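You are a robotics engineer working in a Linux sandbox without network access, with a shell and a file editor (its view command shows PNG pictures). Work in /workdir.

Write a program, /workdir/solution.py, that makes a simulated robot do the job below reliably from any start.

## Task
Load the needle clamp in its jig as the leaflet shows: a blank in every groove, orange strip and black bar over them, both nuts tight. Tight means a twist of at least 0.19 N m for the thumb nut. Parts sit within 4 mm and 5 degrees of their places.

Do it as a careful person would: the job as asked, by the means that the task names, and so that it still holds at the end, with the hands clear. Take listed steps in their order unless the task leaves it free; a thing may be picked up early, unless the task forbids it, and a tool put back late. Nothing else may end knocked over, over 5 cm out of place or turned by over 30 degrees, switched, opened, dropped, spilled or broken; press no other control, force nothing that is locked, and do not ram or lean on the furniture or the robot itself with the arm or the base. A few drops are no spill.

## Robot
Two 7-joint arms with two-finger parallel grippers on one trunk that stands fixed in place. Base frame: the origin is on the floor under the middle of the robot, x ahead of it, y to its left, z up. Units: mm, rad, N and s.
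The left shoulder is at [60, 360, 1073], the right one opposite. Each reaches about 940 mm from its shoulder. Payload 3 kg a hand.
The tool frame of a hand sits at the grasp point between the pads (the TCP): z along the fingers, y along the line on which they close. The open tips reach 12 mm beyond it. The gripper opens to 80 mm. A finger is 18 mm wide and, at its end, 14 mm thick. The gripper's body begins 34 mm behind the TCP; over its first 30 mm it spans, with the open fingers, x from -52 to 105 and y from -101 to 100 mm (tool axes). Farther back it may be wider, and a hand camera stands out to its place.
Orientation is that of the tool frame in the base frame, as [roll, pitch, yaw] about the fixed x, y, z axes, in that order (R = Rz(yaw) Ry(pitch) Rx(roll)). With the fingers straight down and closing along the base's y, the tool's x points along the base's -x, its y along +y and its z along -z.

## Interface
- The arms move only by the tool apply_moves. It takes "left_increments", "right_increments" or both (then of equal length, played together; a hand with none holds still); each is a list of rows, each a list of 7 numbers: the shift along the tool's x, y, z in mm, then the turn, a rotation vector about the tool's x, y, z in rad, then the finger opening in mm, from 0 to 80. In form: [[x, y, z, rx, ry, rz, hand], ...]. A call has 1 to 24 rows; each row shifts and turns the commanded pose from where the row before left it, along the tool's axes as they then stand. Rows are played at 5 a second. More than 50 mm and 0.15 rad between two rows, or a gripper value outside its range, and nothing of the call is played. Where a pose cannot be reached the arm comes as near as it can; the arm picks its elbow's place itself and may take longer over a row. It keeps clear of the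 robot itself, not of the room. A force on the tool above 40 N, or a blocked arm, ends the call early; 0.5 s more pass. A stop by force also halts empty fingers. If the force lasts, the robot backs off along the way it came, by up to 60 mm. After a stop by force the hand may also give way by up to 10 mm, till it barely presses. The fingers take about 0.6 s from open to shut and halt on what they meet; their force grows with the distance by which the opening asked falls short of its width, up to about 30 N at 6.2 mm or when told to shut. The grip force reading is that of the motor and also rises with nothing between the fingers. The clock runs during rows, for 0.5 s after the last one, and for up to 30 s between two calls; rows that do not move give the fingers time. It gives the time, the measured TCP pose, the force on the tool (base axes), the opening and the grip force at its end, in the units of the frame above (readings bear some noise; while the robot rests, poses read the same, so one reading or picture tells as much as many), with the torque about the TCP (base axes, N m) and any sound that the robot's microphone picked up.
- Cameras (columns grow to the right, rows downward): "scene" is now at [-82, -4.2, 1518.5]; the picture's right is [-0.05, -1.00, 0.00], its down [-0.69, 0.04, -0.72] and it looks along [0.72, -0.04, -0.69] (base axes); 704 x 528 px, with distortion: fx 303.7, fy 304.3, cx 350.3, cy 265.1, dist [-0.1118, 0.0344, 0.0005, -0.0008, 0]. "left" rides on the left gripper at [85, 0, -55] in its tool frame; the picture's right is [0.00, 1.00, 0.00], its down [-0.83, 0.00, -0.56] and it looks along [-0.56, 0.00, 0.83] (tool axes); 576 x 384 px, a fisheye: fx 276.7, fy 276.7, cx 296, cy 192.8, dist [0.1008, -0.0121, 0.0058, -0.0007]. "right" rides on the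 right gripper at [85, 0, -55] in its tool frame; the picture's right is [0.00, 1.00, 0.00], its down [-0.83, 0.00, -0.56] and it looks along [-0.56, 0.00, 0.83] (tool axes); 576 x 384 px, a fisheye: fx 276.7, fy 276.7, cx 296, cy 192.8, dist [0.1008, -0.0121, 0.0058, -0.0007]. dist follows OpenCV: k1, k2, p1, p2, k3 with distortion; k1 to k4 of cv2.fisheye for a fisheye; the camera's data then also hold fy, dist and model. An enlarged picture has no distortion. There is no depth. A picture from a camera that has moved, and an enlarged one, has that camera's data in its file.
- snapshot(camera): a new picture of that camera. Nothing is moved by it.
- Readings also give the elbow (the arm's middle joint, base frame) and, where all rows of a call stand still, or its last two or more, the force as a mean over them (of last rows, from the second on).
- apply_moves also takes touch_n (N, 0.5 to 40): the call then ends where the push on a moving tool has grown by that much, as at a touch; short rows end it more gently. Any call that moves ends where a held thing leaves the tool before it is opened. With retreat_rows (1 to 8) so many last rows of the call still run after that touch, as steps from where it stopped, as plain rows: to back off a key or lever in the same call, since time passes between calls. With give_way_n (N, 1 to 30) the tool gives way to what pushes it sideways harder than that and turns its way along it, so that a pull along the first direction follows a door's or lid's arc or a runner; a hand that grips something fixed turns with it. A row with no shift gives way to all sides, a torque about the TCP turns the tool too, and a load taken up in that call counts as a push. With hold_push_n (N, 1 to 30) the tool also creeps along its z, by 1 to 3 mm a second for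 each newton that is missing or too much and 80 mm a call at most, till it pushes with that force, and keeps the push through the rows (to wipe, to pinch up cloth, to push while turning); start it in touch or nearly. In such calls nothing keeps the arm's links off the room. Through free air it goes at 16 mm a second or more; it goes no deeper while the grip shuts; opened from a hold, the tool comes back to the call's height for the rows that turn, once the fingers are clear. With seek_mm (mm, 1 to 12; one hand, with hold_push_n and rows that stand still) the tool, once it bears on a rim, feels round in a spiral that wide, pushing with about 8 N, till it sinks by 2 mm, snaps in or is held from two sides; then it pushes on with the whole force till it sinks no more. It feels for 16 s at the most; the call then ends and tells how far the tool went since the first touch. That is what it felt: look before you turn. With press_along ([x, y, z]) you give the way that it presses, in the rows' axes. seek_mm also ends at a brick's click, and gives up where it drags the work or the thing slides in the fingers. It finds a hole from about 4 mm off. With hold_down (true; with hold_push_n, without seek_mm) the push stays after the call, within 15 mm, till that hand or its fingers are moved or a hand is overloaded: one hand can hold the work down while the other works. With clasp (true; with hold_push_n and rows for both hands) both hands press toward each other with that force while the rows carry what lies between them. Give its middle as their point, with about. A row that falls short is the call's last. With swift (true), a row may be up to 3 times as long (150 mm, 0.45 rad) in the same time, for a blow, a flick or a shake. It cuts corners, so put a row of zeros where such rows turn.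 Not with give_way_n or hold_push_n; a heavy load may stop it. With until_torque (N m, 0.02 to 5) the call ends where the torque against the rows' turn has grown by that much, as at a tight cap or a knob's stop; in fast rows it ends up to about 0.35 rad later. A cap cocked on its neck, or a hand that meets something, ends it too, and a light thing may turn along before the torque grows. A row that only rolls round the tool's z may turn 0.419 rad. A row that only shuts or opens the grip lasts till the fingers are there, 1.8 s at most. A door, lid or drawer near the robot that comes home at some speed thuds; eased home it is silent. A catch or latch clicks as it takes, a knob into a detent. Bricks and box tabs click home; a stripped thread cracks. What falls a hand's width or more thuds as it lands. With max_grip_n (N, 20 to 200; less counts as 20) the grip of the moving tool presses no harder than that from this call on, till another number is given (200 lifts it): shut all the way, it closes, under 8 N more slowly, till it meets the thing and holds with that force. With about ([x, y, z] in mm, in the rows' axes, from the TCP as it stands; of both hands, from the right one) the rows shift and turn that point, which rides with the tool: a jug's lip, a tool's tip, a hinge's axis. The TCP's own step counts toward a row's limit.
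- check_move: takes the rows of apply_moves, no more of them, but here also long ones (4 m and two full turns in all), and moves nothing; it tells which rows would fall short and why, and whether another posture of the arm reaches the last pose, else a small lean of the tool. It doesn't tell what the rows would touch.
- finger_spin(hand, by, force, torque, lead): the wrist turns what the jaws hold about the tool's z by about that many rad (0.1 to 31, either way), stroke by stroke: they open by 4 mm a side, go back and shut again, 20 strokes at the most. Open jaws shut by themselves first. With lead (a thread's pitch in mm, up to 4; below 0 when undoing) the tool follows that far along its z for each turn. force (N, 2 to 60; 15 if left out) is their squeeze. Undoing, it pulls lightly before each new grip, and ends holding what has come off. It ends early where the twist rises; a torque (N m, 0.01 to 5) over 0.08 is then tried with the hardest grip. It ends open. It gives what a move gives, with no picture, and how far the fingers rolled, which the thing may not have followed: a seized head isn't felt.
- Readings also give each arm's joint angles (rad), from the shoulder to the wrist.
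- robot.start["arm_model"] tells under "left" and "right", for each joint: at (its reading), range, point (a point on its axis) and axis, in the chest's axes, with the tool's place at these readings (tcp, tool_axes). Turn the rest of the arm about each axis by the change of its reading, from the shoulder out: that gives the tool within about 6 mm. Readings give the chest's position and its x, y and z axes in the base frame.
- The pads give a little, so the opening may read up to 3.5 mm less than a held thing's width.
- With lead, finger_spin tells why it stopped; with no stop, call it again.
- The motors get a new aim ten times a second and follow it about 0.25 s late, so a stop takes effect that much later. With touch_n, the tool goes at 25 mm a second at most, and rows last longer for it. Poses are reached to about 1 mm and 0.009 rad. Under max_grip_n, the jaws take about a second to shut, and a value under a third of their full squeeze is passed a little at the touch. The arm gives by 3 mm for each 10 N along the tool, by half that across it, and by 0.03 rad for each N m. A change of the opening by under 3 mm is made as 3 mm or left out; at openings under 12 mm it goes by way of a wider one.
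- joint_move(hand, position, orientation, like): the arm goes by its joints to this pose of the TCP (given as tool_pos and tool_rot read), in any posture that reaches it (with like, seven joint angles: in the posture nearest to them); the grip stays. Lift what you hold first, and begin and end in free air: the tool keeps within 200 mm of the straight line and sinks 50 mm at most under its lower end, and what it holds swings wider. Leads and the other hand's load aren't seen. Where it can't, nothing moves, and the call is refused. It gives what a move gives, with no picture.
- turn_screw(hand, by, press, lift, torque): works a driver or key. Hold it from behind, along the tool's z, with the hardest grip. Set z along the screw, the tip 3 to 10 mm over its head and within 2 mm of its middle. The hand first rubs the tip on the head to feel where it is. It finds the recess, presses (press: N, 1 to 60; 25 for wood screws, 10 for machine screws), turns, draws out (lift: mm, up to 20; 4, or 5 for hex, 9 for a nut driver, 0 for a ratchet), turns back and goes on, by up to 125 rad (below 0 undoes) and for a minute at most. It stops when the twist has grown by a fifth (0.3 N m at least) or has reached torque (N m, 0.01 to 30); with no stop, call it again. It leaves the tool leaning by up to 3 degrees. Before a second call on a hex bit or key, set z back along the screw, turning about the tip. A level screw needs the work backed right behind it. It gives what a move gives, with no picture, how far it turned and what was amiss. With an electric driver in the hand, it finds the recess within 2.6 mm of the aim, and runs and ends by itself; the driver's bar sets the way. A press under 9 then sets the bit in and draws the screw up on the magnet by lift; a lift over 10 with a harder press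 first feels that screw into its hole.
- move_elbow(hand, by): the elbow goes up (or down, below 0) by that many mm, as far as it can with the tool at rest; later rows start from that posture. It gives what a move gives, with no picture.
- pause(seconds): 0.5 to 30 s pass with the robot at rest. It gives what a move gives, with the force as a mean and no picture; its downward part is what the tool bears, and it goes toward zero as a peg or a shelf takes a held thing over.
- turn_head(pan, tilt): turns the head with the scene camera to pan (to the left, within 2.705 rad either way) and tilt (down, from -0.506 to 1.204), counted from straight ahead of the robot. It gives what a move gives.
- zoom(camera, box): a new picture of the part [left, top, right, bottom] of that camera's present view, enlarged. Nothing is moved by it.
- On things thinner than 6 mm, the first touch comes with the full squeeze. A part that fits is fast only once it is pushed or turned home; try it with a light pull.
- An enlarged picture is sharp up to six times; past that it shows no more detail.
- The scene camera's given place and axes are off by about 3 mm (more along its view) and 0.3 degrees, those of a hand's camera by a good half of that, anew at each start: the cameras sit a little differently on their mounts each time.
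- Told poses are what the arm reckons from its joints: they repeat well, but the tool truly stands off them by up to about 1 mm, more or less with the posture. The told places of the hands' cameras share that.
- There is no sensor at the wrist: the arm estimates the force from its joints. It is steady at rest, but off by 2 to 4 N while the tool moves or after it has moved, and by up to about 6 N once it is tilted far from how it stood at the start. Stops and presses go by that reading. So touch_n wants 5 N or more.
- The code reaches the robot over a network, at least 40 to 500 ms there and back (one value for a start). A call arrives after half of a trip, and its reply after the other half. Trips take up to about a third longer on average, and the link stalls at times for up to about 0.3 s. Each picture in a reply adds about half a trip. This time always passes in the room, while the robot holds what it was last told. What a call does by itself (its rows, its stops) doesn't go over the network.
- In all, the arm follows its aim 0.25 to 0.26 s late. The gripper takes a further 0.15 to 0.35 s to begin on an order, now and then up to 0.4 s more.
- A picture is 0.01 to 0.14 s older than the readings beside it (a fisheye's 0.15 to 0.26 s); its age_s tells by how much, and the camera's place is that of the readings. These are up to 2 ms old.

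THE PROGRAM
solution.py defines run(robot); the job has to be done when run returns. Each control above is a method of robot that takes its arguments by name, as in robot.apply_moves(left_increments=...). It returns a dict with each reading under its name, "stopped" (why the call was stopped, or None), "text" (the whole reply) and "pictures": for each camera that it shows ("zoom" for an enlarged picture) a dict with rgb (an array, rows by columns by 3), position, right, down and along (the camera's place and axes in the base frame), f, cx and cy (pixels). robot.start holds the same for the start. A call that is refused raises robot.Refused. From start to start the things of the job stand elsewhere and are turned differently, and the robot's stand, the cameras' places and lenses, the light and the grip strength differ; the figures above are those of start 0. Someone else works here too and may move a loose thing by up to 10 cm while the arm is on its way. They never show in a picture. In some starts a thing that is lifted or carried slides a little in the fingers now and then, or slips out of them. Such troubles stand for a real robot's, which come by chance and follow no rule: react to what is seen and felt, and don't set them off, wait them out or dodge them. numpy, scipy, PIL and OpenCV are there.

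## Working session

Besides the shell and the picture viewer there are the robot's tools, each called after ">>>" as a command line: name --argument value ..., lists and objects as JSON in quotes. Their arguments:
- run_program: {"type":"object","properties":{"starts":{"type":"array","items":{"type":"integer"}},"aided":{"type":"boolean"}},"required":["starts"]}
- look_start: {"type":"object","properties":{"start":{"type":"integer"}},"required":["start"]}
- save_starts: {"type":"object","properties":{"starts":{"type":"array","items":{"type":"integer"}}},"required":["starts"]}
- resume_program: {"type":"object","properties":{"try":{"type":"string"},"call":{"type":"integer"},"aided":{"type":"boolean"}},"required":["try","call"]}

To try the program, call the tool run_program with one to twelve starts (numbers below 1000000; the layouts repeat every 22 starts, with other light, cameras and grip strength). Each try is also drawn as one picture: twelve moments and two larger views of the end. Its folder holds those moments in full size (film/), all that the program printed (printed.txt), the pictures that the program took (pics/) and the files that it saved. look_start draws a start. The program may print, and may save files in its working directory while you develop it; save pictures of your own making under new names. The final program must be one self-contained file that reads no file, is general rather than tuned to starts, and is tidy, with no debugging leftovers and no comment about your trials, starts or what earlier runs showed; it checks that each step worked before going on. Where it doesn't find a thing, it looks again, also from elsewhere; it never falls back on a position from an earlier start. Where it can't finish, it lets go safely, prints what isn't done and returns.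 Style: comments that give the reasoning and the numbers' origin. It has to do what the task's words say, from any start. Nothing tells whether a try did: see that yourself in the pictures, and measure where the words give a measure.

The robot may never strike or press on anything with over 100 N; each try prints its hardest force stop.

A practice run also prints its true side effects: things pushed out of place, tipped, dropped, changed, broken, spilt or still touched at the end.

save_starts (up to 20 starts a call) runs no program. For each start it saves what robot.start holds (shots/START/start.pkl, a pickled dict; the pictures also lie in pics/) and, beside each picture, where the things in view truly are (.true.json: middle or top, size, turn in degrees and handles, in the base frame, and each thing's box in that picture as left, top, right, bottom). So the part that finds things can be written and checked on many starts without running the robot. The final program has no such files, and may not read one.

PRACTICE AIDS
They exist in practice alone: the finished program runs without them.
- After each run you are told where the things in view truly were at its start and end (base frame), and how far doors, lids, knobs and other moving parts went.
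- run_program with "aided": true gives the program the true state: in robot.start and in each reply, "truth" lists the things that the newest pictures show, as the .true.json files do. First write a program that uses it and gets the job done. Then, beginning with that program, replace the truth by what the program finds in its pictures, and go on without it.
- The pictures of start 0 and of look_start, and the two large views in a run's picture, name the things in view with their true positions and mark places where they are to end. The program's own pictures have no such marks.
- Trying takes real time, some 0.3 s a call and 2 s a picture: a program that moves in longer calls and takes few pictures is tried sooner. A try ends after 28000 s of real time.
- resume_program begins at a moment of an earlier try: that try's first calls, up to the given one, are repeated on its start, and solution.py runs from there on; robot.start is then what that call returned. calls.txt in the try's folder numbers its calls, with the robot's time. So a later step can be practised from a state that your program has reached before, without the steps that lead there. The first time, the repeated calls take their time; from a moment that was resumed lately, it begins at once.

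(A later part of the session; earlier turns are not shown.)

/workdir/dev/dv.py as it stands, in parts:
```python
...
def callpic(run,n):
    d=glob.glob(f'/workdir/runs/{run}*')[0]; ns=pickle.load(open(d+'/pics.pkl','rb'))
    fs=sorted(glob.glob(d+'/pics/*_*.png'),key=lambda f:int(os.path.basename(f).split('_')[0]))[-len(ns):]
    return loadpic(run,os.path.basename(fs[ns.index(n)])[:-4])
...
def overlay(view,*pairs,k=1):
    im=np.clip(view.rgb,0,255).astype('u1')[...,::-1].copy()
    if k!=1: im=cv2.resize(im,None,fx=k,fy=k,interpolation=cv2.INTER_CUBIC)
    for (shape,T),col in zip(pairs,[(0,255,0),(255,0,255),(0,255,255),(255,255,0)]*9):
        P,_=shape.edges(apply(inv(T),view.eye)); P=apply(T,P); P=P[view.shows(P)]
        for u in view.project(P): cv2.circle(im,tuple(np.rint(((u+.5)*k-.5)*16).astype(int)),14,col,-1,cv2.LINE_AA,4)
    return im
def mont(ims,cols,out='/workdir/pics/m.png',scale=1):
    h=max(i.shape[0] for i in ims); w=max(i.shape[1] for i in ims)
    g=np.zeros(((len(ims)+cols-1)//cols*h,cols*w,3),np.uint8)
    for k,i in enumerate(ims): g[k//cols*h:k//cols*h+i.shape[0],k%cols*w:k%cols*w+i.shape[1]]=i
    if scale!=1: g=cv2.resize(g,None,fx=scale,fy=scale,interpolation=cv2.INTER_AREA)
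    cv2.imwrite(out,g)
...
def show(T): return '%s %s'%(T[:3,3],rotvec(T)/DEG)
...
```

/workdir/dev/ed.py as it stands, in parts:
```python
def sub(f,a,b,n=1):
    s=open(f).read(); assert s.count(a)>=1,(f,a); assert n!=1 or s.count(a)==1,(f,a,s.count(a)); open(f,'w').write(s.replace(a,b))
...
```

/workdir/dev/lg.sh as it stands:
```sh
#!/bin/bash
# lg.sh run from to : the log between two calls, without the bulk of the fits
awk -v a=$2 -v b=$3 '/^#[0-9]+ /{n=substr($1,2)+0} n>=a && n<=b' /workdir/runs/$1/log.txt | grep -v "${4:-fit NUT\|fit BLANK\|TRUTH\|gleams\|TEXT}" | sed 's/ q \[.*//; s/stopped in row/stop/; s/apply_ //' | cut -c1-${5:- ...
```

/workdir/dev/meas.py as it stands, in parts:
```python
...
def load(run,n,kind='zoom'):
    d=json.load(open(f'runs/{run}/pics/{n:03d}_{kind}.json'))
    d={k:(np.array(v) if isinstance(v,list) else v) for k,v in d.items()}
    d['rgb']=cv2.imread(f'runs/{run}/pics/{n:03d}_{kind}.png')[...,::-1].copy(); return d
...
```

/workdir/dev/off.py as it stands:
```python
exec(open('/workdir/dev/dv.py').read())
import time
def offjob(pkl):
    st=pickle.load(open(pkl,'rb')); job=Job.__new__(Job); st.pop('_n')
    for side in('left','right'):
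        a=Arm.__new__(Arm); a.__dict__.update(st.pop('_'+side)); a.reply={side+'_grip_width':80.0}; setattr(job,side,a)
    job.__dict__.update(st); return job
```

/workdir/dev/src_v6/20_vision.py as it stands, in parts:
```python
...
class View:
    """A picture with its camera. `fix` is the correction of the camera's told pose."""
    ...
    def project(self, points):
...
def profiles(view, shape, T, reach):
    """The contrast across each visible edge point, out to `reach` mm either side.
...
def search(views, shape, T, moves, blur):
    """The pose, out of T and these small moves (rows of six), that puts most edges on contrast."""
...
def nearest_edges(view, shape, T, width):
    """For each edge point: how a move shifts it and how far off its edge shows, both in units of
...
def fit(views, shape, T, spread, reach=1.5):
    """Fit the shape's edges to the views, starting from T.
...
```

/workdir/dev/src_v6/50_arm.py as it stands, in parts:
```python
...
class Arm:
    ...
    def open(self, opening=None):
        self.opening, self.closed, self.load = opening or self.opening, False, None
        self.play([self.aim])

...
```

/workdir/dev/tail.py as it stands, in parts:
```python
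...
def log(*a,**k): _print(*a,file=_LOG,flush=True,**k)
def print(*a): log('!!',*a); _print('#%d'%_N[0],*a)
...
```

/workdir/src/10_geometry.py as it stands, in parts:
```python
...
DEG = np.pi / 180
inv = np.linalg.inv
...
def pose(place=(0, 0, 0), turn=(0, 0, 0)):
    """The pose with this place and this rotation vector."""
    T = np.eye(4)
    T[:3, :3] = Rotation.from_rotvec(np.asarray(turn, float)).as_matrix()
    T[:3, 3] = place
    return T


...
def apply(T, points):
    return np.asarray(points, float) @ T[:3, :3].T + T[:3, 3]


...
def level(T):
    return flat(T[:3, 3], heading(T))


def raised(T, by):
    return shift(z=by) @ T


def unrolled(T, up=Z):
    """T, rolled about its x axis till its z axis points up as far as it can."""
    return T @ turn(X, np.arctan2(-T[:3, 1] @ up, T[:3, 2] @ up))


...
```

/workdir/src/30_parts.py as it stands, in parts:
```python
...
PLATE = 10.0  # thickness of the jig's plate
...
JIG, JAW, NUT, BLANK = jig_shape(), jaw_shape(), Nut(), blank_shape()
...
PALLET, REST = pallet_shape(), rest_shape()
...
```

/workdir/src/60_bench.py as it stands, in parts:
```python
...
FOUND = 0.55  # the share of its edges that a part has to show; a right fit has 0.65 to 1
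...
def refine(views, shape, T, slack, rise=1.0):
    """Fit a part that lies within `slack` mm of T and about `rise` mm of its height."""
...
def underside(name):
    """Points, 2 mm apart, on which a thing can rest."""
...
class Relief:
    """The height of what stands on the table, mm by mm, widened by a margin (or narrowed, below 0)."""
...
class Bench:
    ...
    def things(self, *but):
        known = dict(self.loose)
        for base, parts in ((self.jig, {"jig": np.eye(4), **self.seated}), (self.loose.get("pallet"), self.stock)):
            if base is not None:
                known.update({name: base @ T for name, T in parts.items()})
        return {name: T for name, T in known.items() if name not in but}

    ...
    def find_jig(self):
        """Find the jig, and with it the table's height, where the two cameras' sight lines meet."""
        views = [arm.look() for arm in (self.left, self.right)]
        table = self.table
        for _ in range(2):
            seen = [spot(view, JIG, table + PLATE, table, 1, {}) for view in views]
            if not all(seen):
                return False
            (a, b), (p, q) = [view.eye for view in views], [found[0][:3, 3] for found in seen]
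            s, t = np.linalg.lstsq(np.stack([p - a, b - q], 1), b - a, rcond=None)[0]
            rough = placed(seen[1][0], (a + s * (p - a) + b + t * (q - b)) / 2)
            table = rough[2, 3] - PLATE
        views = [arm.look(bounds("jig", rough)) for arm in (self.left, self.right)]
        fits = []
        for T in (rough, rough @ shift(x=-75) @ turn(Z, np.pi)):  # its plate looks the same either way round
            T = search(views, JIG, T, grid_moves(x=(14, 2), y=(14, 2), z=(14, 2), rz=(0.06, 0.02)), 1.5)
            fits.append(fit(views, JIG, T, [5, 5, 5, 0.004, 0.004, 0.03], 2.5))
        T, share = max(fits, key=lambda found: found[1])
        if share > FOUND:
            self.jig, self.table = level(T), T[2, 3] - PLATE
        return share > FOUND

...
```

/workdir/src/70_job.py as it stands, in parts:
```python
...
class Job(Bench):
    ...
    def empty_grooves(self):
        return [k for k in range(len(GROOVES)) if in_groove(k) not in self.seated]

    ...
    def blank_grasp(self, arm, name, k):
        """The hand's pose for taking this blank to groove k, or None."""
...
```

```bash
cd /workdir; for r in runs/0[23][0-9]_start*; do echo -n "$(basename $r | sed 's/_start/:/') "; grep "fit JIG \[[0-9]*, [0-9]*\]" $r/log.txt 2>/dev/null | head -4 | grep -o " q[0-9.]*" | tr -d '\n' | sed 's/ q0/ /g'; echo; done | awk 'NF>1' | paste - - - - - - ; cat dev/ed.py; cat dev/tail.py
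```

```text
020:2  .64 .27	020:22  .79 .28	020:25  .84 .29	020:3  .67 .34	020:8  .67 .25	020:9  .82 .34
021:26  .71 .26	024:25  .83 .29	024:26  .71 .27	024:3  .70 .24	024:8  .69 .28	024:9  .83 .29
025:44  .72 .33	025:45  .65 .28	025:46  .65 .26	025:48  .67 .28	025:49  .69 .33	025:50  .75 .27
025:54  .85 .33	025:55  .73 .27	026:47  .58 .29	026:48  .73 .30	026:49  .69 .36	026:51  .88 .24
026:52  .56 .28	026:53  .62 .27	026:54  .85 .30	026:55  .60 .25	027:66  .82 .29	027:67  .47 .29 .61 .30
027:68  .38 .27 .74 .22	027:69  .72 .26	027:70  .73 .29	027:71  .79 .32	027:72  .68 .30	027:73  .85 .27
031:88  .93 .29	031:89  .75 .28	031:90  .66 .25	031:91  .79 .26	031:92  .88 .30	031:93  .78 .28
031:94  .77 .19	031:95  .70 .32	031:96  .60 .25	031:97  .62 .28	031:98  .83 .27	031:99  .62 .27
032:90  .61 .25	032:92  .92 .28	032:94  .79 .31	032:97  .63 .26	033:110  .78 .28	033:112  .39 .30 .82 .27
033:113  .66 .28	033:116  .72 .29	033:121  .56 .25	033:97  .57 .27	034:110  .87 .28	034:121  .71 .29
034:133  .64 .24	034:135  .77 .27	034:138  .60 .26	034:140  .73 .28	034:142  .94 .32	034:97  .64 .26
035:154  .67 .24	035:155  .72 .26	035:156  .38 .24 .62 .24	035:157  .65 .32	035:158  .82 .28	035:159  .75 .27
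035:160  .72 .31	035:161  .67 .24	035:162  .75 .33	035:163  .58 .29	035:164  .95 .33	035:165  .81 .27
038:176  .70 .24	038:177  .92 .29	038:178  .72 .31	038:179  .63 .25	038:180  .63 .24	038:181  .92 .28
038:182  .44 .23 .44 .30	038:183  .67 .23				
def sub(f,a,b,n=1):
    s=open(f).read(); assert s.count(a)>=1,(f,a); assert n!=1 or s.count(a)==1,(f,a,s.count(a)); open(f,'w').write(s.replace(a,b))
def between(f,a,b,new):
    s=open(f).read(); i=s.index(a); j=s.index(b,i) if b else len(s); open(f,'w').write(s[:i]+new+s[j:])
G,V,P,S,A,B,J=['/workdir/src/'+x for x in '10_geometry.py 20_vision.py 30_parts.py 40_spot.py 50_arm.py 60_bench.py 70_job.py'.split()]
import pickle as _pk, base64 as _b64, time as _time, sys as _sys
np.set_printoptions(precision=2,suppress=True,linewidth=200)
_LOG=open('log.txt','w'); _print=print
def log(*a,**k): _print(*a,file=_LOG,flush=True,**k)
def print(*a): log('!!',*a); _print('#%d'%_N[0],*a)
note=print
_STATE=None; _N=[0]; _FITS=[]; _PICS=[]; _T0=_time.time()
def _show(T): return '%s %s'%(T[:3,3],rotvec(T)/DEG)
def _name(shape):
    for k,v in globals().items():
        if isinstance(v,Shape) and v.points is shape.points and k.isupper(): return k
    return 'shape'
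class _Spy:
    def __init__(s,r): s._r=r; s.start=r.start; s.Refused=r.Refused
    def __getattr__(s,n):
        f=getattr(s._r,n)
        def g(**k):
            r=f(**k); _N[0]+=1
            for p in r.get('pictures',{}).values(): p['n']=_N[0]; _PICS.append(_N[0])
            if n not in('zoom','snapshot','check_move','pause'):
                h=k.get('hand') or ('left' if 'left_increments' in k else 'right')
                o={a:b for a,b in k.items() if not a.endswith('increments') and a!='hand'}
                log('#%d t%.0f %s %s rows%d %s -> %s w%.1f g%.0f F%s %s'%(_N[0],r['t'],n[:6],h[0],len(k.get(h+'_increments',[])),o or '',np.array(r[h+'_tool_pos']),r[h+'_grip_width'],r[h+'_gripper_force'],np.array(r[h+'_contact_force']),(r['stopped'] or '')[:230]),'q',np.round(r[h+'_joint angles'],1))
                extra=[l for l in r['text'].split('\n') if not l.startswith(('t:','left_','right_','chest','head'))]
                if n not in('apply_moves','pause') or 'reach' in r['text'] or 'sound' in r['text'] or 'hold_push_n' in k or 'until_torque' in k: log('    TEXT',' | '.join(extra)[:700],'torque',r[h+'_ft_torque'])
                if r['stopped'] and 'changed by as much' not in r['stopped'] and 'twist at' not in r['stopped']: note(h,r['stopped'][:150])
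                if 'reach' in r['text']: note('reach')
                if 'sound' in r['text']: note([l for l in r['text'].split('\n') if 'sound' in l])
            if 'truth' in r: _TRUTH[0]=r['truth']
            return r
        return g
_TRUTH=[None]
def _truth():
    t=_TRUTH[0]
    if t: log('   TRUTH','; '.join('%s %s y%s t%s'%(x['name'][-6:],x['centre'],x['yaw'],x['tilt']) for x in (t['things'] if isinstance(t,dict) else t)))
_vinit=View.__init__
def _vi(s,picture,fix=np.eye(4)):
    _vinit(s,picture,fix); s.n=picture.get('n',0); s.fix=fix
View.__init__=_vi
_fit=fit
def fit(views,shape,T,spread,reach=1.5):
    T1,q=_fit(views,shape,T,spread,reach)
    if not _QUIET[0]:
        _,g,_,e=map(np.concatenate,zip(*[nearest_edges(v,shape,T1,0.3) for v in views]))
        log('   fit',_name(shape),[v.n for v in views],_show(T1),'q%.2f'%q,'moved',(inv(T)@T1)[:3,3],' '.join('%d:%.2f'%((e==s).sum(),(abs(g[e==s])<1).mean()) for s in(-1,0,1) if (e==s).any()))
    _FITS.append(([(v.n,v.fix) for v in views],_name(shape),T1,q))
    return T1,q
_QUIET=[False]
def _save(job,tag):
    st={k:v for k,v in job.__dict__.items() if k not in('robot','left','right','arms')}
    for a in (job.left,job.right):
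        d={k:v for k,v in a.__dict__.items() if k not in('robot','reply')}
        d['lens']=dict(d['lens'],rgb=np.zeros((384,576,3),np.uint8)[:1,:1]); st['_'+a.side]=d
    st['_n']=_N[0]
    _pk.dump(st,open('state_%03d_%s.pkl'%(_N[0],tag),'wb')); log('== checkpoint',tag,'call',_N[0],'real %.0f s'%(_time.time()-_T0))
def _load(robot):
    st=_pk.loads(_b64.b64decode(_STATE)); job=Job.__new__(Job); _N[0]=st.pop('_n')
    for side in('left','right'):
        a=Arm.__new__(Arm); a.__dict__.update(st.pop('_'+side)); a.robot=robot; a.reply=robot.start
        a.lens['rgb']=np.zeros((384,576,3),np.uint8); setattr(job,side,a)
    job.__dict__.update(st); job.robot=robot
    if 'left_tool_pos' not in robot.start:
        job.left.reply=job.right.reply=robot.pause(seconds=0.5)
    return job
def _wrap(name):
    f=getattr(Job,name)
    def g(self,*a,**k):
        tag=name+''.join('_'+str(x).replace(' ','') for x in a if isinstance(x,(str,int,np.integer)))
        _save(self,tag); return f(self,*a,**k)
    setattr(Job,name,g)
for _n in ('install','load_blank','fetch_nut','run_down','tighten','cover_blanks'):
    if hasattr(Job,_n): _wrap(_n)
def _tap(owner,name,fmt):
    f=getattr(owner,name) if owner else globals()[name]
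    def g(*a,**k):
        r=f(*a,**k); log('   '+name,fmt(r,*a)); return r
    setattr(owner,name,g) if owner else globals().__setitem__(name,g)
_tap(Job,'see_nut',lambda r,*a:r)
_tap(Job,'see_held',lambda r,s,arm:_show(arm.held))
_tap(Bench,'find_in',lambda r,s,arm,v,name:(name,v.n,r,_show(s.loose[name]) if r else ''))
_tap(Job,'gleams_in',lambda r,s,v,k:'%d %.2f'%(k,gleam(v,s.groove(k),-42,5)))
_tap(Arm,'twists',lambda r,*a:r)
_tap(Job,'wring',lambda r,*a:r)
_run=globals().get('run')
def _main(robot): _run(robot)
def run(robot):
    try: _main(_Spy(robot))
    finally:
        _pk.dump(_FITS,open('fits.pkl','wb')); _pk.dump(_PICS,open('pics.pkl','wb')); log('real %.0f s, cpu %.0f s'%(_time.time()-_T0,_time.process_time()))
```

```bash
cd /workdir; cp -r src dev/src_v7; cat > /tmp/e.py <<'E'
exec(open('dev/ed.py').read())
sub(B,"""            fits.append(fit(views, JIG, T, [5, 5, 5, 0.004, 0.004, 0.03], 2.5))
        T, share = max(fits, key=lambda found: found[1])
        if share > FOUND:
            self.jig, self.table = level(T), T[2, 3] - PLATE
""","""            T = level(fit(views, JIG, T, [5, 5, 5, 0.004, 0.004, 0.03], 2.5)[0])
            # At this range each camera is some 3 mm off, its own way; so each view judges the pose by itself.
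            fits += [(T, refine([view], JIG, T, 6, rise=3.0)[1]) for view in views]
        T, share = max(fits, key=lambda found: found[1])
        if share > FOUND:
            self.jig, self.table = T, T[2, 3] - PLATE
""")
E
python /tmp/e.py
cat > /tmp/a.py <<'E'
exec(open('dev/dv.py').read())
for run in sys.argv[1:]:
    d=glob.glob(f'/workdir/runs/{run}*')[0]; F=pickle.load(open(d+'/fits.pkl','rb')); o=[]
    for vs,nm,T,q in F:
        if nm=='JIG' and len(vs)==2:
            views=[View(callpic(run,n),fx) for n,fx in vs]
            o.append('%.2f>%s'%(q,'/'.join('%.2f'%refine([v],JIG,level(T),6,rise=3.0)[1] for v in views)))
    print(run,*o,flush=True)
E
(python /tmp/a.py 038_start182 035_start156 033_start112 027_start67 027_start68 033_start121 033_start97 035_start163 > /tmp/o1 &  python /tmp/a.py 026_start47 026_start52 026_start55 031_start96 034_start138 038_start179 038_start180 035_start164 038_start183 > /tmp/o2; wait); cat /tmp/o1 /tmp/o2
```

```text
038_start182 0.44>0.90/0.86 0.23>0.33/0.17 0.44>0.73/0.92 0.30>0.37/0.28 0.51>0.92/0.95 0.30>0.34/0.41
035_start156 0.38>0.42/0.77 0.24>0.33/0.23 0.62>0.66/0.93 0.24>0.32/0.28
033_start112 0.39>0.93/0.17 0.30>0.37/0.27 0.82>0.61/0.86 0.27>0.32/0.30
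027_start67 0.47>0.94/0.79 0.29>0.37/0.18 0.61>0.76/0.93 0.30>0.36/0.30
027_start68 0.38>0.39/0.76 0.27>0.34/0.22 0.74>0.61/0.93 0.22>0.34/0.31
033_start121 0.56>0.83/0.64 0.25>0.36/0.21
033_start97 0.57>0.94/0.61 0.27>0.38/0.34
035_start163 0.58>0.90/0.60 0.29>0.30/0.31
026_start47 0.58>0.94/0.61 0.29>0.37/0.36
026_start52 0.56>0.88/0.65 0.28>0.36/0.38
026_start55 0.60>0.90/0.61 0.25>0.37/0.29
031_start96 0.60>0.92/0.60 0.25>0.22/0.33
034_start138 0.60>0.93/0.61 0.26>0.36/0.34
038_start179 0.63>0.93/0.59 0.25>0.36/0.35
038_start180 0.63>0.95/0.95 0.24>0.35/0.37
035_start164 0.95>0.90/0.95 0.33>0.37/0.39
038_start183 0.67>0.90/0.96 0.23>0.36/0.36
```

```bash
cd /workdir; cat runs/038_start178/printed.txt | head -40; cat runs/038_start183/printed.txt | head -40; cat dev/m_chaos2.py
```

```text
#0 drops {'blank': (9, 0.49)}
#136 bad lay 6 7.0
#143 Mishap: the blank doesn't lie in its groove.
#182 dropped blank near [787.  63. 823.]
#183 Mishap: the blank slipped out of the left hand.
#222 Mishap: there is no room to take the next blank.
#257 Mishap: there is no room to take the next blank.
#316 Mishap: there is no room to take the next blank.
#342 Mishap: there is no room to take the next blank.
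#367 Mishap: there is no room to take the next blank.
#392 Mishap: there is no room to take the next blank.
#416 Mishap: there is no room to take the next blank.
#440 Mishap: there is no room to take the next blank.
#440 Stopped: there is no room to take the next blank.
#442 Not done: [9].
#0 drops {'blank': (6, 0.56)}
#88 bad lay 3 -7.0
#95 Mishap: the blank doesn't lie in its groove.
#153 dropped blank near [772.  36. 823.]
#154 Mishap: the blank slipped out of the left hand.
#232 Mishap: there is no room to take the next blank.
#248 Mishap: there is no room to take the next blank.
#263 Mishap: there is no room to take the next blank.
#280 Mishap: there is no room to take the next blank.
#295 Mishap: there is no room to take the next blank.
#310 Mishap: there is no room to take the next blank.
#310 Stopped: there is no room to take the next blank.
#312 Not done: [9].
_KINDS={'blank':0.75}
_rng=[None]; _DROP={}; _route=Bench.route
def _chaos_route(self,arm,goal):
    if _rng[0] is None:
        _rng[0]=r=np.random.default_rng(int(self.left.lens['rgb'].sum()))
        for k,p in _KINDS.items():
            if r.random()<p: _DROP[k]=[int(r.integers({'blank':10,'nut':2}.get(k,1))),0.15+0.7*r.random()]
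        note('drops',{k:(v[0],round(v[1],2)) for k,v in _DROP.items()})
    kind=arm.load and arm.load.split()[0]
    if kind in _DROP:
        _DROP[kind][0]-=1
        if _DROP[kind][0]<0:
            frac=_DROP.pop(kind)[1]
            def move(*goals):
                del arm.move
                poses=[arm.aim]
                for g in goals: poses+=arm.path(poses[-1],g,45)+[g]
                poses=poses[1:]; k=int(frac*len(poses)); poses+=[poses[-1]]*3
                name=arm.load
                while k>20: arm.play(poses[:20]); poses=poses[20:]; k-=20
                a=max(k-2,0); poses=poses[:k+3]
                steps=[inv(p)@q for p,q in zip([arm.aim]+poses,poses)]
                rows=[[*map(float,(*d[:3,3],*rotvec(d),0 if i<a else width_of(name)+9))] for i,d in enumerate(steps)]
                arm.reply=arm.robot.apply_moves(**{arm.side+'_increments':rows}); arm.aim=arm.pose
                note('dropped',name,'near',poses[k][:3,3].round())
                arm.play([arm.aim])
                raise Mishap('it stuck')
            arm.move=move
    return _route(self,arm,goal)
Bench.route=_chaos_route
_fi=Bench.find_in
def _find_in(self,arm,view,name):
    r=_fi(self,arm,view,name)
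    if _N[0]>30: _truth()
    return r
Bench.find_in=_find_in

_BAD={}; _rp=Job.release_pose; _sb=Job.set_blank
def _release_pose(self,arm,k,held,relief):
    g=_rp(self,arm,k,held,relief)
    return g if g is None or 'now' not in _BAD else shift(x=_BAD['now'],z=3)@g
def _set_blank(self,arm,k):
    if 'k' not in _BAD:
        r=np.random.default_rng(int(self.right.lens['rgb'].sum())); _BAD.update(k=int(r.integers(10)),by=float(r.choice([-11,-7,7,11,14])))
    if _BAD['k']==k:
        _BAD['k']=-1; _BAD['now']=_BAD['by']; note('bad lay',k,_BAD['by'])
    try: return _sb(self,arm,k)
    finally: _BAD.pop('now',None)
Job.release_pose=_release_pose; Job.set_blank=_set_blank
def _work(self):
    self.persist(self.survey); self.persist(self.install,'jaw'); self.persist(self.cover_blanks)
Job.work=_work
Job.undone=lambda self:[str(self.empty_grooves())]
```

```bash
cd /workdir; bash dev/lg.sh 038_start178 196 258 "gleams\|TEXT\|fit BLANK \[[0-9]*\] " 170 | head -70; ls runs/038_start178/*.pkl runs/038_start183/*.pkl | tail -30
```

```text
#197 t411 r rows24  -> [ 507.1 -317.  1030.2] w79.9 g0 F[1.2 0.3 1. ] 
#198 t412 r rows2  -> [ 500.2 -329.8 1037.9] w79.9 g0 F[2.1 1.3 1.3] 
#199 t417 l rows24  -> [500.7 226.9 947.3] w79.9 g0 F[ 1.7 -0.2 -0.8] 
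#200 t421 l rows14  -> [702.3 121.5 854.3] w79.9 g0 F[-1.9 -1.7 -0.2] 
   find_in ('blank', 201, True, '[757.55 -22.89 768.6 ] [ 0.22  3.04 -8.86]')
   TRUTH mp jaw [816.0, -50.0, 771.0] y-90.0 t0;  blank [777.0, -131.0, 764.0] y-90.0 t1;  blank [777.0, -113.0, 764.0] y-90.0 t5;  blank [777.0, -95.0, 764.0] y-90.0 t6;
#211 t468 l rows24  -> [500.4 225.3 946.8] w79.9 g0 F[-0.2 -2.5  1.1] 
#212 t471 l rows14  -> [ 501.2  330.7 1038.9] w79.9 g0 F[-0.8 -1.5  0.7] 
   find_in ('blank', 213, False, '')
   TRUTH mp jaw [816.0, -50.0, 771.0] y-90.0 t0;  blank [777.0, -131.0, 764.0] y-90.0 t1;  blank [777.0, -113.0, 764.0] y-90.0 t5;  blank [777.0, -95.0, 764.0] y-90.0 t6;
#214 t478 r rows6  -> [ 499.5 -129.4 1038. ] w79.9 g0 F[ 0.2 -0.1  0.1] 
   find_in ('blank', 215, True, '[802.5  124.25 740.68] [0.   0.   3.55]')
   TRUTH mp jaw [816.0, -50.0, 771.0] y-90.0 t0;  blank [777.0, -131.0, 764.0] y-90.0 t1;  blank [777.0, -113.0, 764.0] y-90.0 t5;  blank [777.0, -95.0, 764.0] y-90.0 t6;
#217 t488 r rows6  -> [ 500.  -329.7 1037.6] w79.9 g0 F[-0.3  0.9  0.3] 
#218 t494 l rows24  -> [501.7 198.5 947.4] w79.9 g0 F[-0.7 -0.9  0.4] 
#219 t497 l rows15  -> [718.8  64.9 854. ] w79.9 g0 F[-1.3 -1.1 -1.9] 
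#221 t499 l rows4  -> [711.2 184.7 854.4] w79.9 g0 F[-1.2  0.  -0.1] 
   fit BLANK [220, 222] [802.64 122.04 736.89] [ 0.04 -1.17  3.87] q0.84 moved [-0.01  0.29  0.38] 348:0.84
!! Mishap: there is no room to take the next blank.
== checkpoint load_blank call 222 real 618 s
#223 t503 l rows5  -> [692.1  40.1 854.7] w79.9 g0 F[-2.7 -1.7 -1. ] 
   fit shape [224] [816.35 -51.01 748.26] [ 0.16 -0.08  0.03] q0.89 moved [-0.23  0.04  0.78] 185:0.80 2548:0.92 233:0.94
#225 t506 l rows6  -> [ 691.3 -140.5  853.1] w79.9 g0 F[-1.6  0.   0.9] 
   fit shape [226] [816.73 -51.08 749.53] [ 0.04 -0.14 -0.06] q0.91 moved [ 0.38 -0.06 -0.24] 197:0.98 2544:0.91 190:0.88
#227 t510 l rows7  -> [715.3 123.2 854.8] w79.9 g0 F[-0.4 -2.2 -0.1] 
   find_in ('blank', 228, True, '[762.54 -23.2  768.89] [ 0.2   2.78 -8.85]')
   TRUTH mp jaw [816.0, -50.0, 771.0] y-90.0 t0;  blank [777.0, -131.0, 764.0] y-90.0 t1;  blank [777.0, -113.0, 764.0] y-90.0 t5;  blank [777.0, -95.0, 764.0] y-90.0 t6;
#238 t556 l rows24  -> [501.  226.9 948.2] w79.9 g0 F[ 0.5 -1.7  0.2] 
#239 t559 l rows14  -> [ 501.5  330.9 1040.5] w79.9 g0 F[-0.4 -2.4  1. ] 
#240 t564 r rows24  -> [667.3 -34.6 860.4] w79.9 g0 F[-1.2 -2.8  1.4] 
#241 t565 r rows2  -> [675.3 -22.8 853.4] w79.9 g0 F[ 0.7 -0.8  1.6] 
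   find_in ('blank', 242, True, '[800.26 120.96 741.08] [0.   0.   3.86]')
   TRUTH mp jaw [816.0, -50.0, 771.0] y-90.0 t0;  blank [777.0, -131.0, 764.0] y-90.0 t1;  blank [777.0, -113.0, 764.0] y-90.0 t5;  blank [777.0, -95.0, 764.0] y-90.0 t6;
#246 t592 r rows24  -> [ 507.4 -318.1 1030.9] w79.9 g0 F[0.8 0.8 2.1] 
#247 t593 r rows2  -> [ 500.2 -330.3 1038.9] w79.9 g0 F[2.  1.9 1. ] 
   find_in ('blank', 248, False, '')
   TRUTH mp jaw [816.0, -50.0, 771.0] y-90.0 t0;  blank [777.0, -131.0, 764.0] y-90.0 t1;  blank [777.0, -113.0, 764.0] y-90.0 t5;  blank [777.0, -95.0, 764.0] y-90.0 t6;
#249 t600 r rows6  -> [ 499.5 -129.9 1038.4] w79.9 g0 F[ 0.3 -0.8  2. ] 
   find_in ('blank', 250, True, '[802.23 123.96 741.13] [0.   0.   3.54]')
   TRUTH mp jaw [816.0, -50.0, 771.0] y-90.0 t0;  blank [777.0, -131.0, 764.0] y-90.0 t1;  blank [777.0, -113.0, 764.0] y-90.0 t5;  blank [777.0, -95.0, 764.0] y-90.0 t6;
#252 t610 r rows6  -> [ 499.8 -329.7 1038.9] w79.9 g0 F[0.3 0.3 2.3] 
#253 t615 l rows24  -> [500.8 197.8 947.9] w79.9 g0 F[-4.1 -2.2  0.8] 
#254 t619 l rows15  -> [718.6  65.3 854.3] w79.9 g0 F[-1.8 -1.4 -0.2] 
#256 t620 l rows4  -> [711.3 185.1 854.8] w79.9 g0 F[-1.4 -2.8 -0.3] 
   fit BLANK [255, 257] [802.32 122.22 739.92] [ 0.01 -0.43  3.45] q0.78 moved [-0.01  0.26  0.88] 348:0.78
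!! Mishap: there is no room to take the next blank.
== checkpoint load_blank call 257 real 807 s
#258 t624 l rows5  -> [692.8  39.7 854.9] w79.9 g0 F[-0.8 -1.5 -0.3] 
   fit shape [259] [816.45 -50.85 748.41] [ 0.16 -0.09  0.03] q0.91 moved [-0.27  0.22  0.38] 185:0.85 2548:0.92 233:0.94
runs/038_start178/state_184_load_blank.pkl
runs/038_start178/state_222_load_blank.pkl
runs/038_start178/state_257_load_blank.pkl
runs/038_start178/state_305_load_blank.pkl
runs/038_start178/state_316_load_blank.pkl
runs/038_start178/state_342_load_blank.pkl
runs/038_start178/state_367_load_blank.pkl
runs/038_start178/state_392_load_blank.pkl
runs/038_start178/state_416_load_blank.pkl
runs/038_start183/fits.pkl
runs/038_start183/pics.pkl
runs/038_start183/state_026_install_jaw.pkl
runs/038_start183/state_041_cover_blanks.pkl
runs/038_start183/state_041_load_blank.pkl
runs/038_start183/state_056_load_blank.pkl
runs/038_start183/state_069_load_blank.pkl
runs/038_start183/state_082_load_blank.pkl
runs/038_start183/state_095_load_blank.pkl
runs/038_start183/state_133_load_blank.pkl
runs/038_start183/state_146_load_blank.pkl
runs/038_start183/state_155_load_blank.pkl
runs/038_start183/state_185_load_blank.pkl
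runs/038_start183/state_198_load_blank.pkl
runs/038_start183/state_211_load_blank.pkl
runs/038_start183/state_224_load_blank.pkl
runs/038_start183/state_232_load_blank.pkl
runs/038_start183/state_248_load_blank.pkl
runs/038_start183/state_263_load_blank.pkl
runs/038_start183/state_280_load_blank.pkl
runs/038_start183/state_295_load_blank.pkl
```

```bash
cd /workdir; bash dev/lg.sh 038_start183 215 250 "gleams\|TEXT\|fit BLANK \[[0-9]*\] \|fit [JP]" 170 | head -50
```

```text
#215 t473 l rows17 {'touch_n': 7.0} -> [731.5 160.3 770. ] w9.6 g0 F[ 2.  -2.1 -0.8] 
#216 t474 l rows1  -> [731.5 160.4 770.1] w1.9 g23 F[ 2.  -2.1 -0.7] 
#217 t475 l rows5  -> [731.6 160.5 782.1] w1.9 g22 F[ 1.3 -0.8 -1.5] 
#218 t478 l rows11  -> [779.7  12.8 803.1] w1.9 g23 F[ 1.4 -2.4  0. ] 
   fit shape [219] [817.47 -50.05 748.62] [-0.13  0.15 -0.33] q0.80 moved [ 0.18 -0.23 -0.  ] 92:0.89 1814:0.79 193:0.82
#220 t480 l rows2  -> [778.7  12.8 789.5] w1.9 g23 F[ 0.9 -1.6 -1. ] 
#221 t483 l rows10 {'touch_n': 7.0} -> [779.3  13.2 776. ] w1.9 g23 F[ 0.7 -2.9 -0.4] 
#222 t484 l rows1  -> [779.2  13.  776.8] w7.7 g0 F[ 0.6 -1.6  0.7] 
#223 t485 l rows2  -> [778.8  13.1 816.2] w7.7 g0 F[ 0.7 -2.8 -0.1] 
   fit shape [224] [818.03 -50.64 750.24] [-0.21  0.11 -0.34] q0.82 moved [ 0.06 -0.08  0.12] 96:0.90 2051:0.81 196:0.92
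== checkpoint load_blank call 224 real 548 s
#225 t490 l rows14  -> [ 498.7  329.3 1040.1] w7.7 g0 F[ 0.6 -2.3 -0.7] 
   find_in ('blank', 226, True, '[752.8  124.05 742.24] [ 0.   0.  17.5]')
   TRUTH mp jaw [816.0, -50.0, 771.0] y-90.0 t0;  blank [775.0, -131.0, 764.0] y-90.0 t20;  blank [775.0, -114.0, 764.0] y-90.0 t23;  blank [775.0, -95.0, 764.0] y-90.0 t
#228 t503 l rows24  -> [675.3  76.8 862.5] w79.9 g0 F[ 1.  -2.6 -2.7] 
#229 t504 l rows2  -> [682.   66.8 855.1] w79.9 g0 F[ 1.  -2.6 -2.3] 
#231 t505 l rows4  -> [645.8 180.9 855.7] w79.9 g0 F[ 1.  -2.2 -0.7] 
   fit BLANK [230, 232] [752.73 124.28 739.13] [ 0.06 -0.41 17.86] q0.83 moved [ 0.   -0.26 -0.19] 348:0.89
!! Mishap: there is no room to take the next blank.
== checkpoint load_blank call 232 real 578 s
#233 t509 l rows5  -> [693.1  38.8 855.8] w79.9 g0 F[ 1.4 -3.2  0.1] 
   fit shape [234] [817.93 -49.45 748.18] [ 0.43 -0.08 -0.12] q0.90 moved [-0.11 -0.31 -0.56] 187:0.83 2530:0.90 224:0.99
#235 t512 l rows5  -> [ 692.4 -138.6  853.3] w79.9 g0 F[ 1.4 -3.2 -1.3] 
   fit shape [236] [819.2  -48.52 749.52] [ 0.08 -0.13 -0.2 ] q0.88 moved [ 0.28 -0.08 -0.16] 233:0.94 2515:0.88 185:0.88
#237 t515 l rows7  -> [662.9 124.7 854.2] w79.9 g0 F[ 4.3 -3.2 -1.6] 
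   find_in ('blank', 238, False, '')
   TRUTH mp jaw [816.0, -50.0, 771.0] y-90.0 t0;  blank [775.0, -131.0, 764.0] y-90.0 t20;  blank [775.0, -114.0, 764.0] y-90.0 t23;  blank [775.0, -95.0, 764.0] y-90.0 t
#239 t526 l rows24  -> [ 504.5  320.1 1031.3] w79.9 g0 F[ 1.  -2.4 -2.2] 
#240 t527 l rows2  -> [ 497.9  329.7 1039.4] w79.9 g0 F[ 1.5 -2.2 -1.8] 
#241 t528 joint_ l rows0 {'position': [497.9, 329.7, 1039.4], 'orientation': [-3.136, 0.269, 3.141], 'like': [0.0, -0.426, 0.0, 2.663, 0.0, 0.623, 0.0]} -> [ 497.7  329.7
   find_in ('blank', 242, True, '[757.77 127.04 741.06] [ 0.   0.  17.7]')
   TRUTH mp jaw [816.0, -50.0, 771.0] y-90.0 t0;  blank [775.0, -131.0, 764.0] y-90.0 t20;  blank [775.0, -114.0, 764.0] y-90.0 t23;  blank [775.0, -95.0, 764.0] y-90.0 t
#244 t542 l rows24  -> [679.6  79.3 862.8] w79.9 g0 F[ 1.2 -3.2 -1.4] 
#245 t542 l rows2  -> [687.1  68.9 855.1] w79.9 g0 F[ 2.2 -2.  -1. ] 
#247 t544 l rows4  -> [650.8 183.4 854.9] w79.9 g0 F[ 2.7 -2.2 -2. ] 
   fit BLANK [246, 248] [758.1  126.08 738.25] [-0.13  0.89 18.18] q0.81 moved [-0.01 -0.02  0.86] 353:0.82
!! Mishap: there is no room to take the next blank.
== checkpoint load_blank call 248 real 639 s
#249 t548 l rows5  -> [693.5  40.8 855.1] w79.9 g0 F[ 1.4 -3.3 -1.4] 
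   fit shape [250] [817.88 -49.89 748.9 ] [ 0.24 -0.28 -0.24] q0.89 moved [-0.31 -0.37 -0.62] 188:0.82 2523:0.89 224:0.96
```

```bash
cd /workdir; cat > /tmp/e.py <<'E'
exec(open('dev/ed.py').read())
sub(J,"""        if share > FOUND:
            self.loose["blank"] = unrolled(T)

    def load_blank""","""        if share > FOUND:
            # Its height comes out up to 4 mm wrong, but it can't lie under what carries it.
            gap = Relief(self.table, self.things("blank"), 0).gap(apply(T, underside("blank")))
            self.loose["blank"] = unrolled(raised(T, max(-gap, 0)))

    def load_blank""")
E
python /tmp/e.py
cat > /tmp/a.py <<'E'
exec(open('dev/off.py').read())
for st,p,r in (('038_start178/state_222',[802.64,122.04,736.89],[0.04,-1.17,3.87]),('038_start178/state_257',[802.32,122.22,739.92],[0,-.43,3.45]),('038_start183/state_232',[752.73,124.28,739.13],[.06,-.41,17.86]),('038_start183/state_248',[758.1,126.08,738.25],[-.13,.89,18.18])):
    job=offjob(f'runs/{st}_load_blank.pkl'); T=pose(p,np.array(r)*DEG)
    gap=Relief(job.table,job.things('blank'),0).gap(apply(T,underside('blank')))
    job.loose['blank']=unrolled(raised(T,max(-gap,0))); k=job.empty_grooves()[0]
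    t=time.time()
    print(st,job.table,gap,show(job.loose['blank']),show(job.loose['pallet']))
    for arm in (job.left,job.right):
        G=job.blank_grasp(arm,'blank',k); print('  ',arm.side,None if G is None else show(inv(job.loose['blank'])@G),time.time()-t)
E
python /tmp/a.py; grep -n "no room\|fit BLANK \[[0-9]*, " runs/038_start176/log.txt runs/038_start17[79]/log.txt runs/038_start18[01]/log.txt | cut -c1-170
```

```text
038_start178/state_222 738.978274078182 -4.872702259577181 [802.64 122.04 741.76] [ 0.04 -1.17  3.87] [800.94 234.74 738.98] [0.   0.   1.95]
   left None 1.3536312580108643
   right None 1.4516575336456299
038_start178/state_257 739.5261757381656 -1.6411570791364056 [802.32 122.22 741.56] [ 0.01 -0.43  3.45] [800.94 234.74 739.53] [0.   0.   1.95]
   left None 1.0017328262329102
   right None 1.1068294048309326
038_start183/state_232 740.2397858986358 -3.127502548669895 [752.73 124.28 742.26] [ 0.06 -0.41 17.86] [699.67 230.2  740.24] [ 0.    0.   22.36]
   left None 1.1836113929748535
   right None 1.47078275680542
038_start183/state_248 739.5188391882748 -3.775227930405549 [758.1  126.08 742.03] [-0.14  0.89 18.18] [699.67 230.2  739.52] [ 0.    0.   22.36]
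   left None 0.9734435081481934
   right None 1.203667402267456
runs/038_start176/log.txt:707:   fit BLANK [189, 191] [762.2   15.11 757.55] [ 0.02 -6.73 -1.15] q0.74 moved [-0.01  0.01  0.78] 266:0.76
runs/038_start176/log.txt:708:!! Mishap: there is no room to take the next blank.
runs/038_start176/log.txt:1045:   fit BLANK [205, 207] [761.92  15.09 758.34] [ 0.06 -8.09  1.32] q0.77 moved [ 0.    0.07 -0.44] 268:0.77
runs/038_start176/log.txt:1046:!! Mishap: there is no room to take the next blank.
runs/038_start176/log.txt:1434:   fit BLANK [222, 224] [780.67  14.21 760.66] [-0.03 -7.97 -1.3 ] q0.85 moved [-0.    0.17  0.41] 296:0.86
runs/038_start176/log.txt:1788:   fit BLANK [269, 271] [766.21   3.24 768.81] [-0.54  4.69 12.69] q0.86 moved [ 0.   -0.11  0.11] 350:0.86
runs/038_start177/log.txt:390:   fit BLANK [96, 98] [754.89 -23.83 769.93] [-0.57  3.48 18.81] q0.85 moved [-0.   -0.02 -0.17] 354:0.85
runs/038_start177/log.txt:971:   fit BLANK [175, 177] [773.3  -56.2  759.82] [  0.07 -11.58   1.29] q0.92 moved [-0.    0.18  0.87] 271:0.92
runs/038_start179/log.txt:395:   fit BLANK [96, 98] [664.53 172.53 763.87] [ 0.03 -1.72  1.42] q0.78 moved [ 0.    0.06 -0.73] 348:0.78
runs/038_start179/log.txt:1006:   fit BLANK [243, 245] [772.49 -25.87 769.12] [-0.06  3.02  1.84] q0.67 moved [ 0.    0.15 -0.11] 354:0.68
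runs/038_start180/log.txt:474:   fit BLANK [199, 201] [788.81 -24.55 763.05] [ -0.04 -10.86  -0.15] q0.90 moved [-0.    0.12  0.92] 341:0.90
runs/038_start181/log.txt:602:   fit BLANK [137, 139] [801.45 -56.12 767.22] [  0.59 -11.47   6.5 ] q0.77 moved [-0.    0.28  0.46] 344:0.76
runs/038_start181/log.txt:1432:   fit BLANK [249, 251] [738.75 109.59 749.76] [-4.14  7.87 54.7 ] q0.79 moved [-0.   -0.27  0.45] 344:0.79
```

```bash
cd /workdir; for r in runs/0[0-3][0-9]_start*; do if [ -f $r/printed.txt ] && ! grep -q "drops {\|dropped " $r/printed.txt; then grep -H "slipped\|left the\|leaves" $r/printed.txt; fi; done | cut -c1-190 | sed 's/runs.//; s/.printed.txt//' | head -60; ls -d runs/0*_start* | wc -l
```

```text
017_start22:#28 right stopped in row 4 (right hand): the held thing left the tool; the commanded pose is now the measured one
017_start8:#28 right stopped in row 5 (right hand): the held thing left the tool; the commanded pose is now the measured one
017_start9:#183 right stopped in row 6 (right hand): the held thing left the tool; the commanded pose is now the measured one
020_start9:#203 right stopped in row 12 (right hand): the held thing left the tool; the commanded pose is now the measured one
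020_start9:#203 Mishap: the strip slipped out of the right hand.
031_start89:#39 right stopped in row 5 (right hand): the held thing left the tool; the commanded pose is now the measured one
031_start89:#39 Mishap: the right hand didn't get where it was sent (stopped in row 5 (right hand): the held thing left the tool; the commanded pose is now the measured one)
031_start92:#287 left stopped in row 5 (left hand): the held thing left the tool; the commanded pose is now the measured one
031_start92:#287 Mishap: the nut 1 slipped out of the left hand.
031_start95:#211 right stopped in row 5 (right hand): the held thing left the tool; the commanded pose is now the measured one
031_start95:#211 Mishap: the bar slipped out of the right hand.
032_start92:#55 right stopped in row 5 (right hand): the held thing left the tool; the commanded pose is now the measured one
032_start92:#55 Mishap: the nut 1 slipped out of the right hand.
035_start161:#60 right stopped in row 4 (right hand): the held thing left the tool; the commanded pose is now the measured one
035_start161:#60 Mishap: the right hand didn't get where it was sent (stopped in row 4 (right hand): the held thing left the tool; the commanded pose is now the measured one
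035_start161:#61 Mishap: the jaw slipped out of the right hand.
125
```

```bash
cd /workdir; cat > /tmp/a.py <<'E'
import re,glob,numpy as np,collections
for r in sorted(glob.glob('runs/03[3458]_start*')):
    L=open(r+'/log.txt').read().split('\n')
    cal=[float(m.group(1)) for l in L[:6] for m in [re.search(r'fit shape \[0\].* q([\d.]+)',l)] if m]
    reg=[float(m.group(1)) for l in L[3:] for m in [re.search(r'fit shape \[[1-9]\d*\].* q([\d.]+)',l)] if m]
    jig=[float(m.group(1)) for l in L for m in [re.search(r'fit JIG \[\d+\].* q([\d.]+)',l)] if m]
    pal=[float(m.group(1)) for l in L[40:] for m in [re.search(r'fit PALLET \[\d+\].* q([\d.]+)',l)] if m]
    gl=[float(m.group(1)) for l in L for m in [re.search(r'gleams_in \d+ (-?[\d.]+)',l)] if m]
    gl=np.array(gl or [9]); 
    mis=[l[10:50] for l in L if l.startswith('!! Mishap')]
    print(r[5:].replace('_start',':'),'cal',cal,'reg',np.sort(reg)[:3],'jig',np.sort(jig)[:1],'pal',np.sort(pal)[:2],'gl',np.sort(gl[gl>0.4])[:1],np.sort(gl[gl<=0.4])[-1:],len(mis))
E
python /tmp/a.py
```

```text
033:110 cal [1.0, 0.99] reg [] jig [0.89] pal [] gl [9] [] 7
033:112 cal [0.99, 0.96] reg [0.72 0.73 0.74] jig [0.82] pal [0.64 0.65] gl [1.07] [] 1
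033:113 cal [0.95, 0.98] reg [0.7  0.71 0.71] jig [0.84] pal [0.57 0.64] gl [0.61] [] 1
033:116 cal [0.97, 0.99] reg [0.76 0.76 0.76] jig [0.88] pal [0.63 0.64] gl [0.99] [] 2
033:121 cal [0.97, 0.99] reg [0.6  0.74 0.77] jig [0.86] pal [0.66 0.67] gl [1.11] [] 7
033:97 cal [0.99, 0.98] reg [0.71 0.73 0.74] jig [0.87] pal [0.67 0.7 ] gl [0.84] [] 1
034:110 cal [1.0, 0.99] reg [0.7  0.75 0.75] jig [0.86] pal [0.69 0.72] gl [0.87] [] 4
034:121 cal [0.97, 0.99] reg [0.68 0.75 0.76] jig [0.87] pal [0.63 0.67] gl [0.96] [] 2
034:133 cal [0.99, 0.99] reg [0.8 0.8 0.8] jig [0.87] pal [0.67 0.68] gl [1.14] [] 1
034:135 cal [0.99, 0.99] reg [0.69 0.7  0.71] jig [0.88] pal [0.6  0.61] gl [0.91] [] 2
034:138 cal [1.0, 0.98] reg [0.68 0.7  0.71] jig [0.87] pal [0.68 0.7 ] gl [0.72] [] 1
034:140 cal [1.0, 0.92] reg [0.73 0.74 0.75] jig [0.89] pal [0.61 0.65] gl [1.14] [] 3
034:142 cal [0.96, 0.99] reg [0.73 0.73 0.74] jig [0.87] pal [0.63 0.66] gl [0.83] [] 1
034:97 cal [0.99, 0.98] reg [0.65 0.67 0.68] jig [0.88] pal [0.66 0.69] gl [0.94] [] 2
035:154 cal [0.98, 0.99] reg [0.8 0.8 0.8] jig [0.87] pal [0.67 0.68] gl [1.06] [] 0
035:155 cal [1.0, 0.98] reg [0.78 0.8  0.8 ] jig [0.86] pal [0.67 0.7 ] gl [1.13] [0.21] 8
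035:156 cal [0.99, 0.99] reg [0.72 0.75 0.76] jig [0.87] pal [0.63 0.65] gl [1.04] [] 0
035:157 cal [0.98, 0.94] reg [0.72 0.73 0.73] jig [0.84] pal [0.7  0.73] gl [0.77] [] 0
035:158 cal [0.99, 0.99] reg [0.72 0.74 0.76] jig [0.88] pal [0.64 0.67] gl [0.99] [] 0
035:159 cal [0.99, 0.99] reg [0.67 0.79 0.8 ] jig [0.92] pal [0.65 0.66] gl [1.09] [] 0
035:160 cal [1.0, 1.0] reg [0.79 0.79 0.8 ] jig [0.85] pal [0.64 0.65] gl [1.11] [] 0
035:161 cal [0.97, 0.93] reg [0.63 0.68 0.69] jig [0.86] pal [0.59 0.67] gl [0.95] [] 2
035:162 cal [0.99, 1.0] reg [0.76 0.76 0.77] jig [0.89] pal [0.68 0.68] gl [0.81] [] 0
035:163 cal [0.97, 0.98] reg [0.71 0.72 0.74] jig [0.84] pal [0.69 0.7 ] gl [0.97] [] 1
035:164 cal [0.98, 0.99] reg [0.79 0.81 0.81] jig [0.85] pal [0.67 0.69] gl [1.12] [] 0
035:165 cal [0.99, 0.99] reg [0.76 0.78 0.79] jig [0.87] pal [0.67 0.7 ] gl [0.96] [] 0
038:176 cal [0.98, 0.96] reg [0.68 0.7  0.72] jig [0.84] pal [0.63 0.65] gl [0.82] [0.08] 4
038:177 cal [0.98, 0.97] reg [0.8  0.8  0.81] jig [0.86] pal [0.66 0.68] gl [0.84] [0.38] 2
038:178 cal [0.99, 0.98] reg [0.8 0.8 0.8] jig [0.85] pal [0.64 0.64] gl [1.] [-0.07] 10
038:179 cal [0.98, 0.98] reg [0.76 0.8  0.81] jig [0.84] pal [0.72 0.76] gl [0.92] [-0.05] 2
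038:180 cal [0.96, 0.98] reg [0.73 0.75 0.76] jig [0.89] pal [0.62 0.65] gl [1.11] [-0.31] 1
038:181 cal [1.0, 0.98] reg [0.78 0.79 0.79] jig [0.8] pal [0.69 0.69] gl [1.11] [-0.05] 2
038:182 cal [0.99, 0.97] reg [] jig [] pal [] gl [9] [] 0
038:183 cal [0.96, 1.0] reg [0.75 0.78 0.8 ] jig [0.9] pal [0.63 0.67] gl [0.66] [-0.05] 8
```

```bash
cd /workdir; for r in 033_start113 035_start161 034_start135; do grep "fit PALLET" runs/$r/log.txt | sed 's/.*PALLET //; s/moved.*//' | cut -c1-80 | tr -s ' ' | awk '{print $1,$NF}' | tr '\n' ' '; echo; done
cat > /tmp/a.py <<'E'
exec(open('dev/dv.py').read())
ims=[]
for run in ('033_start113','035_start161'):
    d=glob.glob(f'/workdir/runs/{run}*')[0]; F=pickle.load(open(d+'/fits.pkl','rb'))
    c=[f for f in F if f[1]=='PALLET' and f[0][0][0]>30]
    vs,nm,T,q=min(c,key=lambda f:f[3]); v=View(callpic(run,vs[0][0]),vs[0][1]); print(run,vs[0][0],q)
    _,g,_,_=nearest_edges(v,PALLET,T,0.3); P=profiles(v,PALLET,T,0.6)[3]
    im=overlay(v,k=2)
    for u,h in zip(v.project(apply(T,P)),abs(g)<1): cv2.circle(im,tuple(np.rint(((u+.5)*2-.5)*16).astype(int)),20,(0,255,0) if h else (0,0,255),-1,cv2.LINE_AA,4)
    ims.append(im)
mont(ims,1)
E
python /tmp/a.py
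```

```text
[14] q0.87 [14] q0.84 [96] q0.69 [109] q0.78 [122] q0.69 [135] q0.67 [148] q0.57 [161] q0.64 [174] q0.67 [187] q0.68 [200] q0.85 [213] q0.71 
[14] q0.89 [14] q0.89 [95] q0.67 [108] q0.84 [121] q0.69 [134] q0.67 [147] q0.59 [160] q0.84 [173] q0.68 [186] q0.68 [199] q0.68 [212] q0.86 
[14] q0.90 [14] q0.87 [94] q0.70 [107] q0.71 [120] q0.61 [133] q0.68 [146] q0.76 [159] q0.66 [172] q0.60 [185] q0.87 [198] q0.90 [211] q0.76 
033_start113 148 0.5717171717171717
035_start161 147 0.5934959349593496
```

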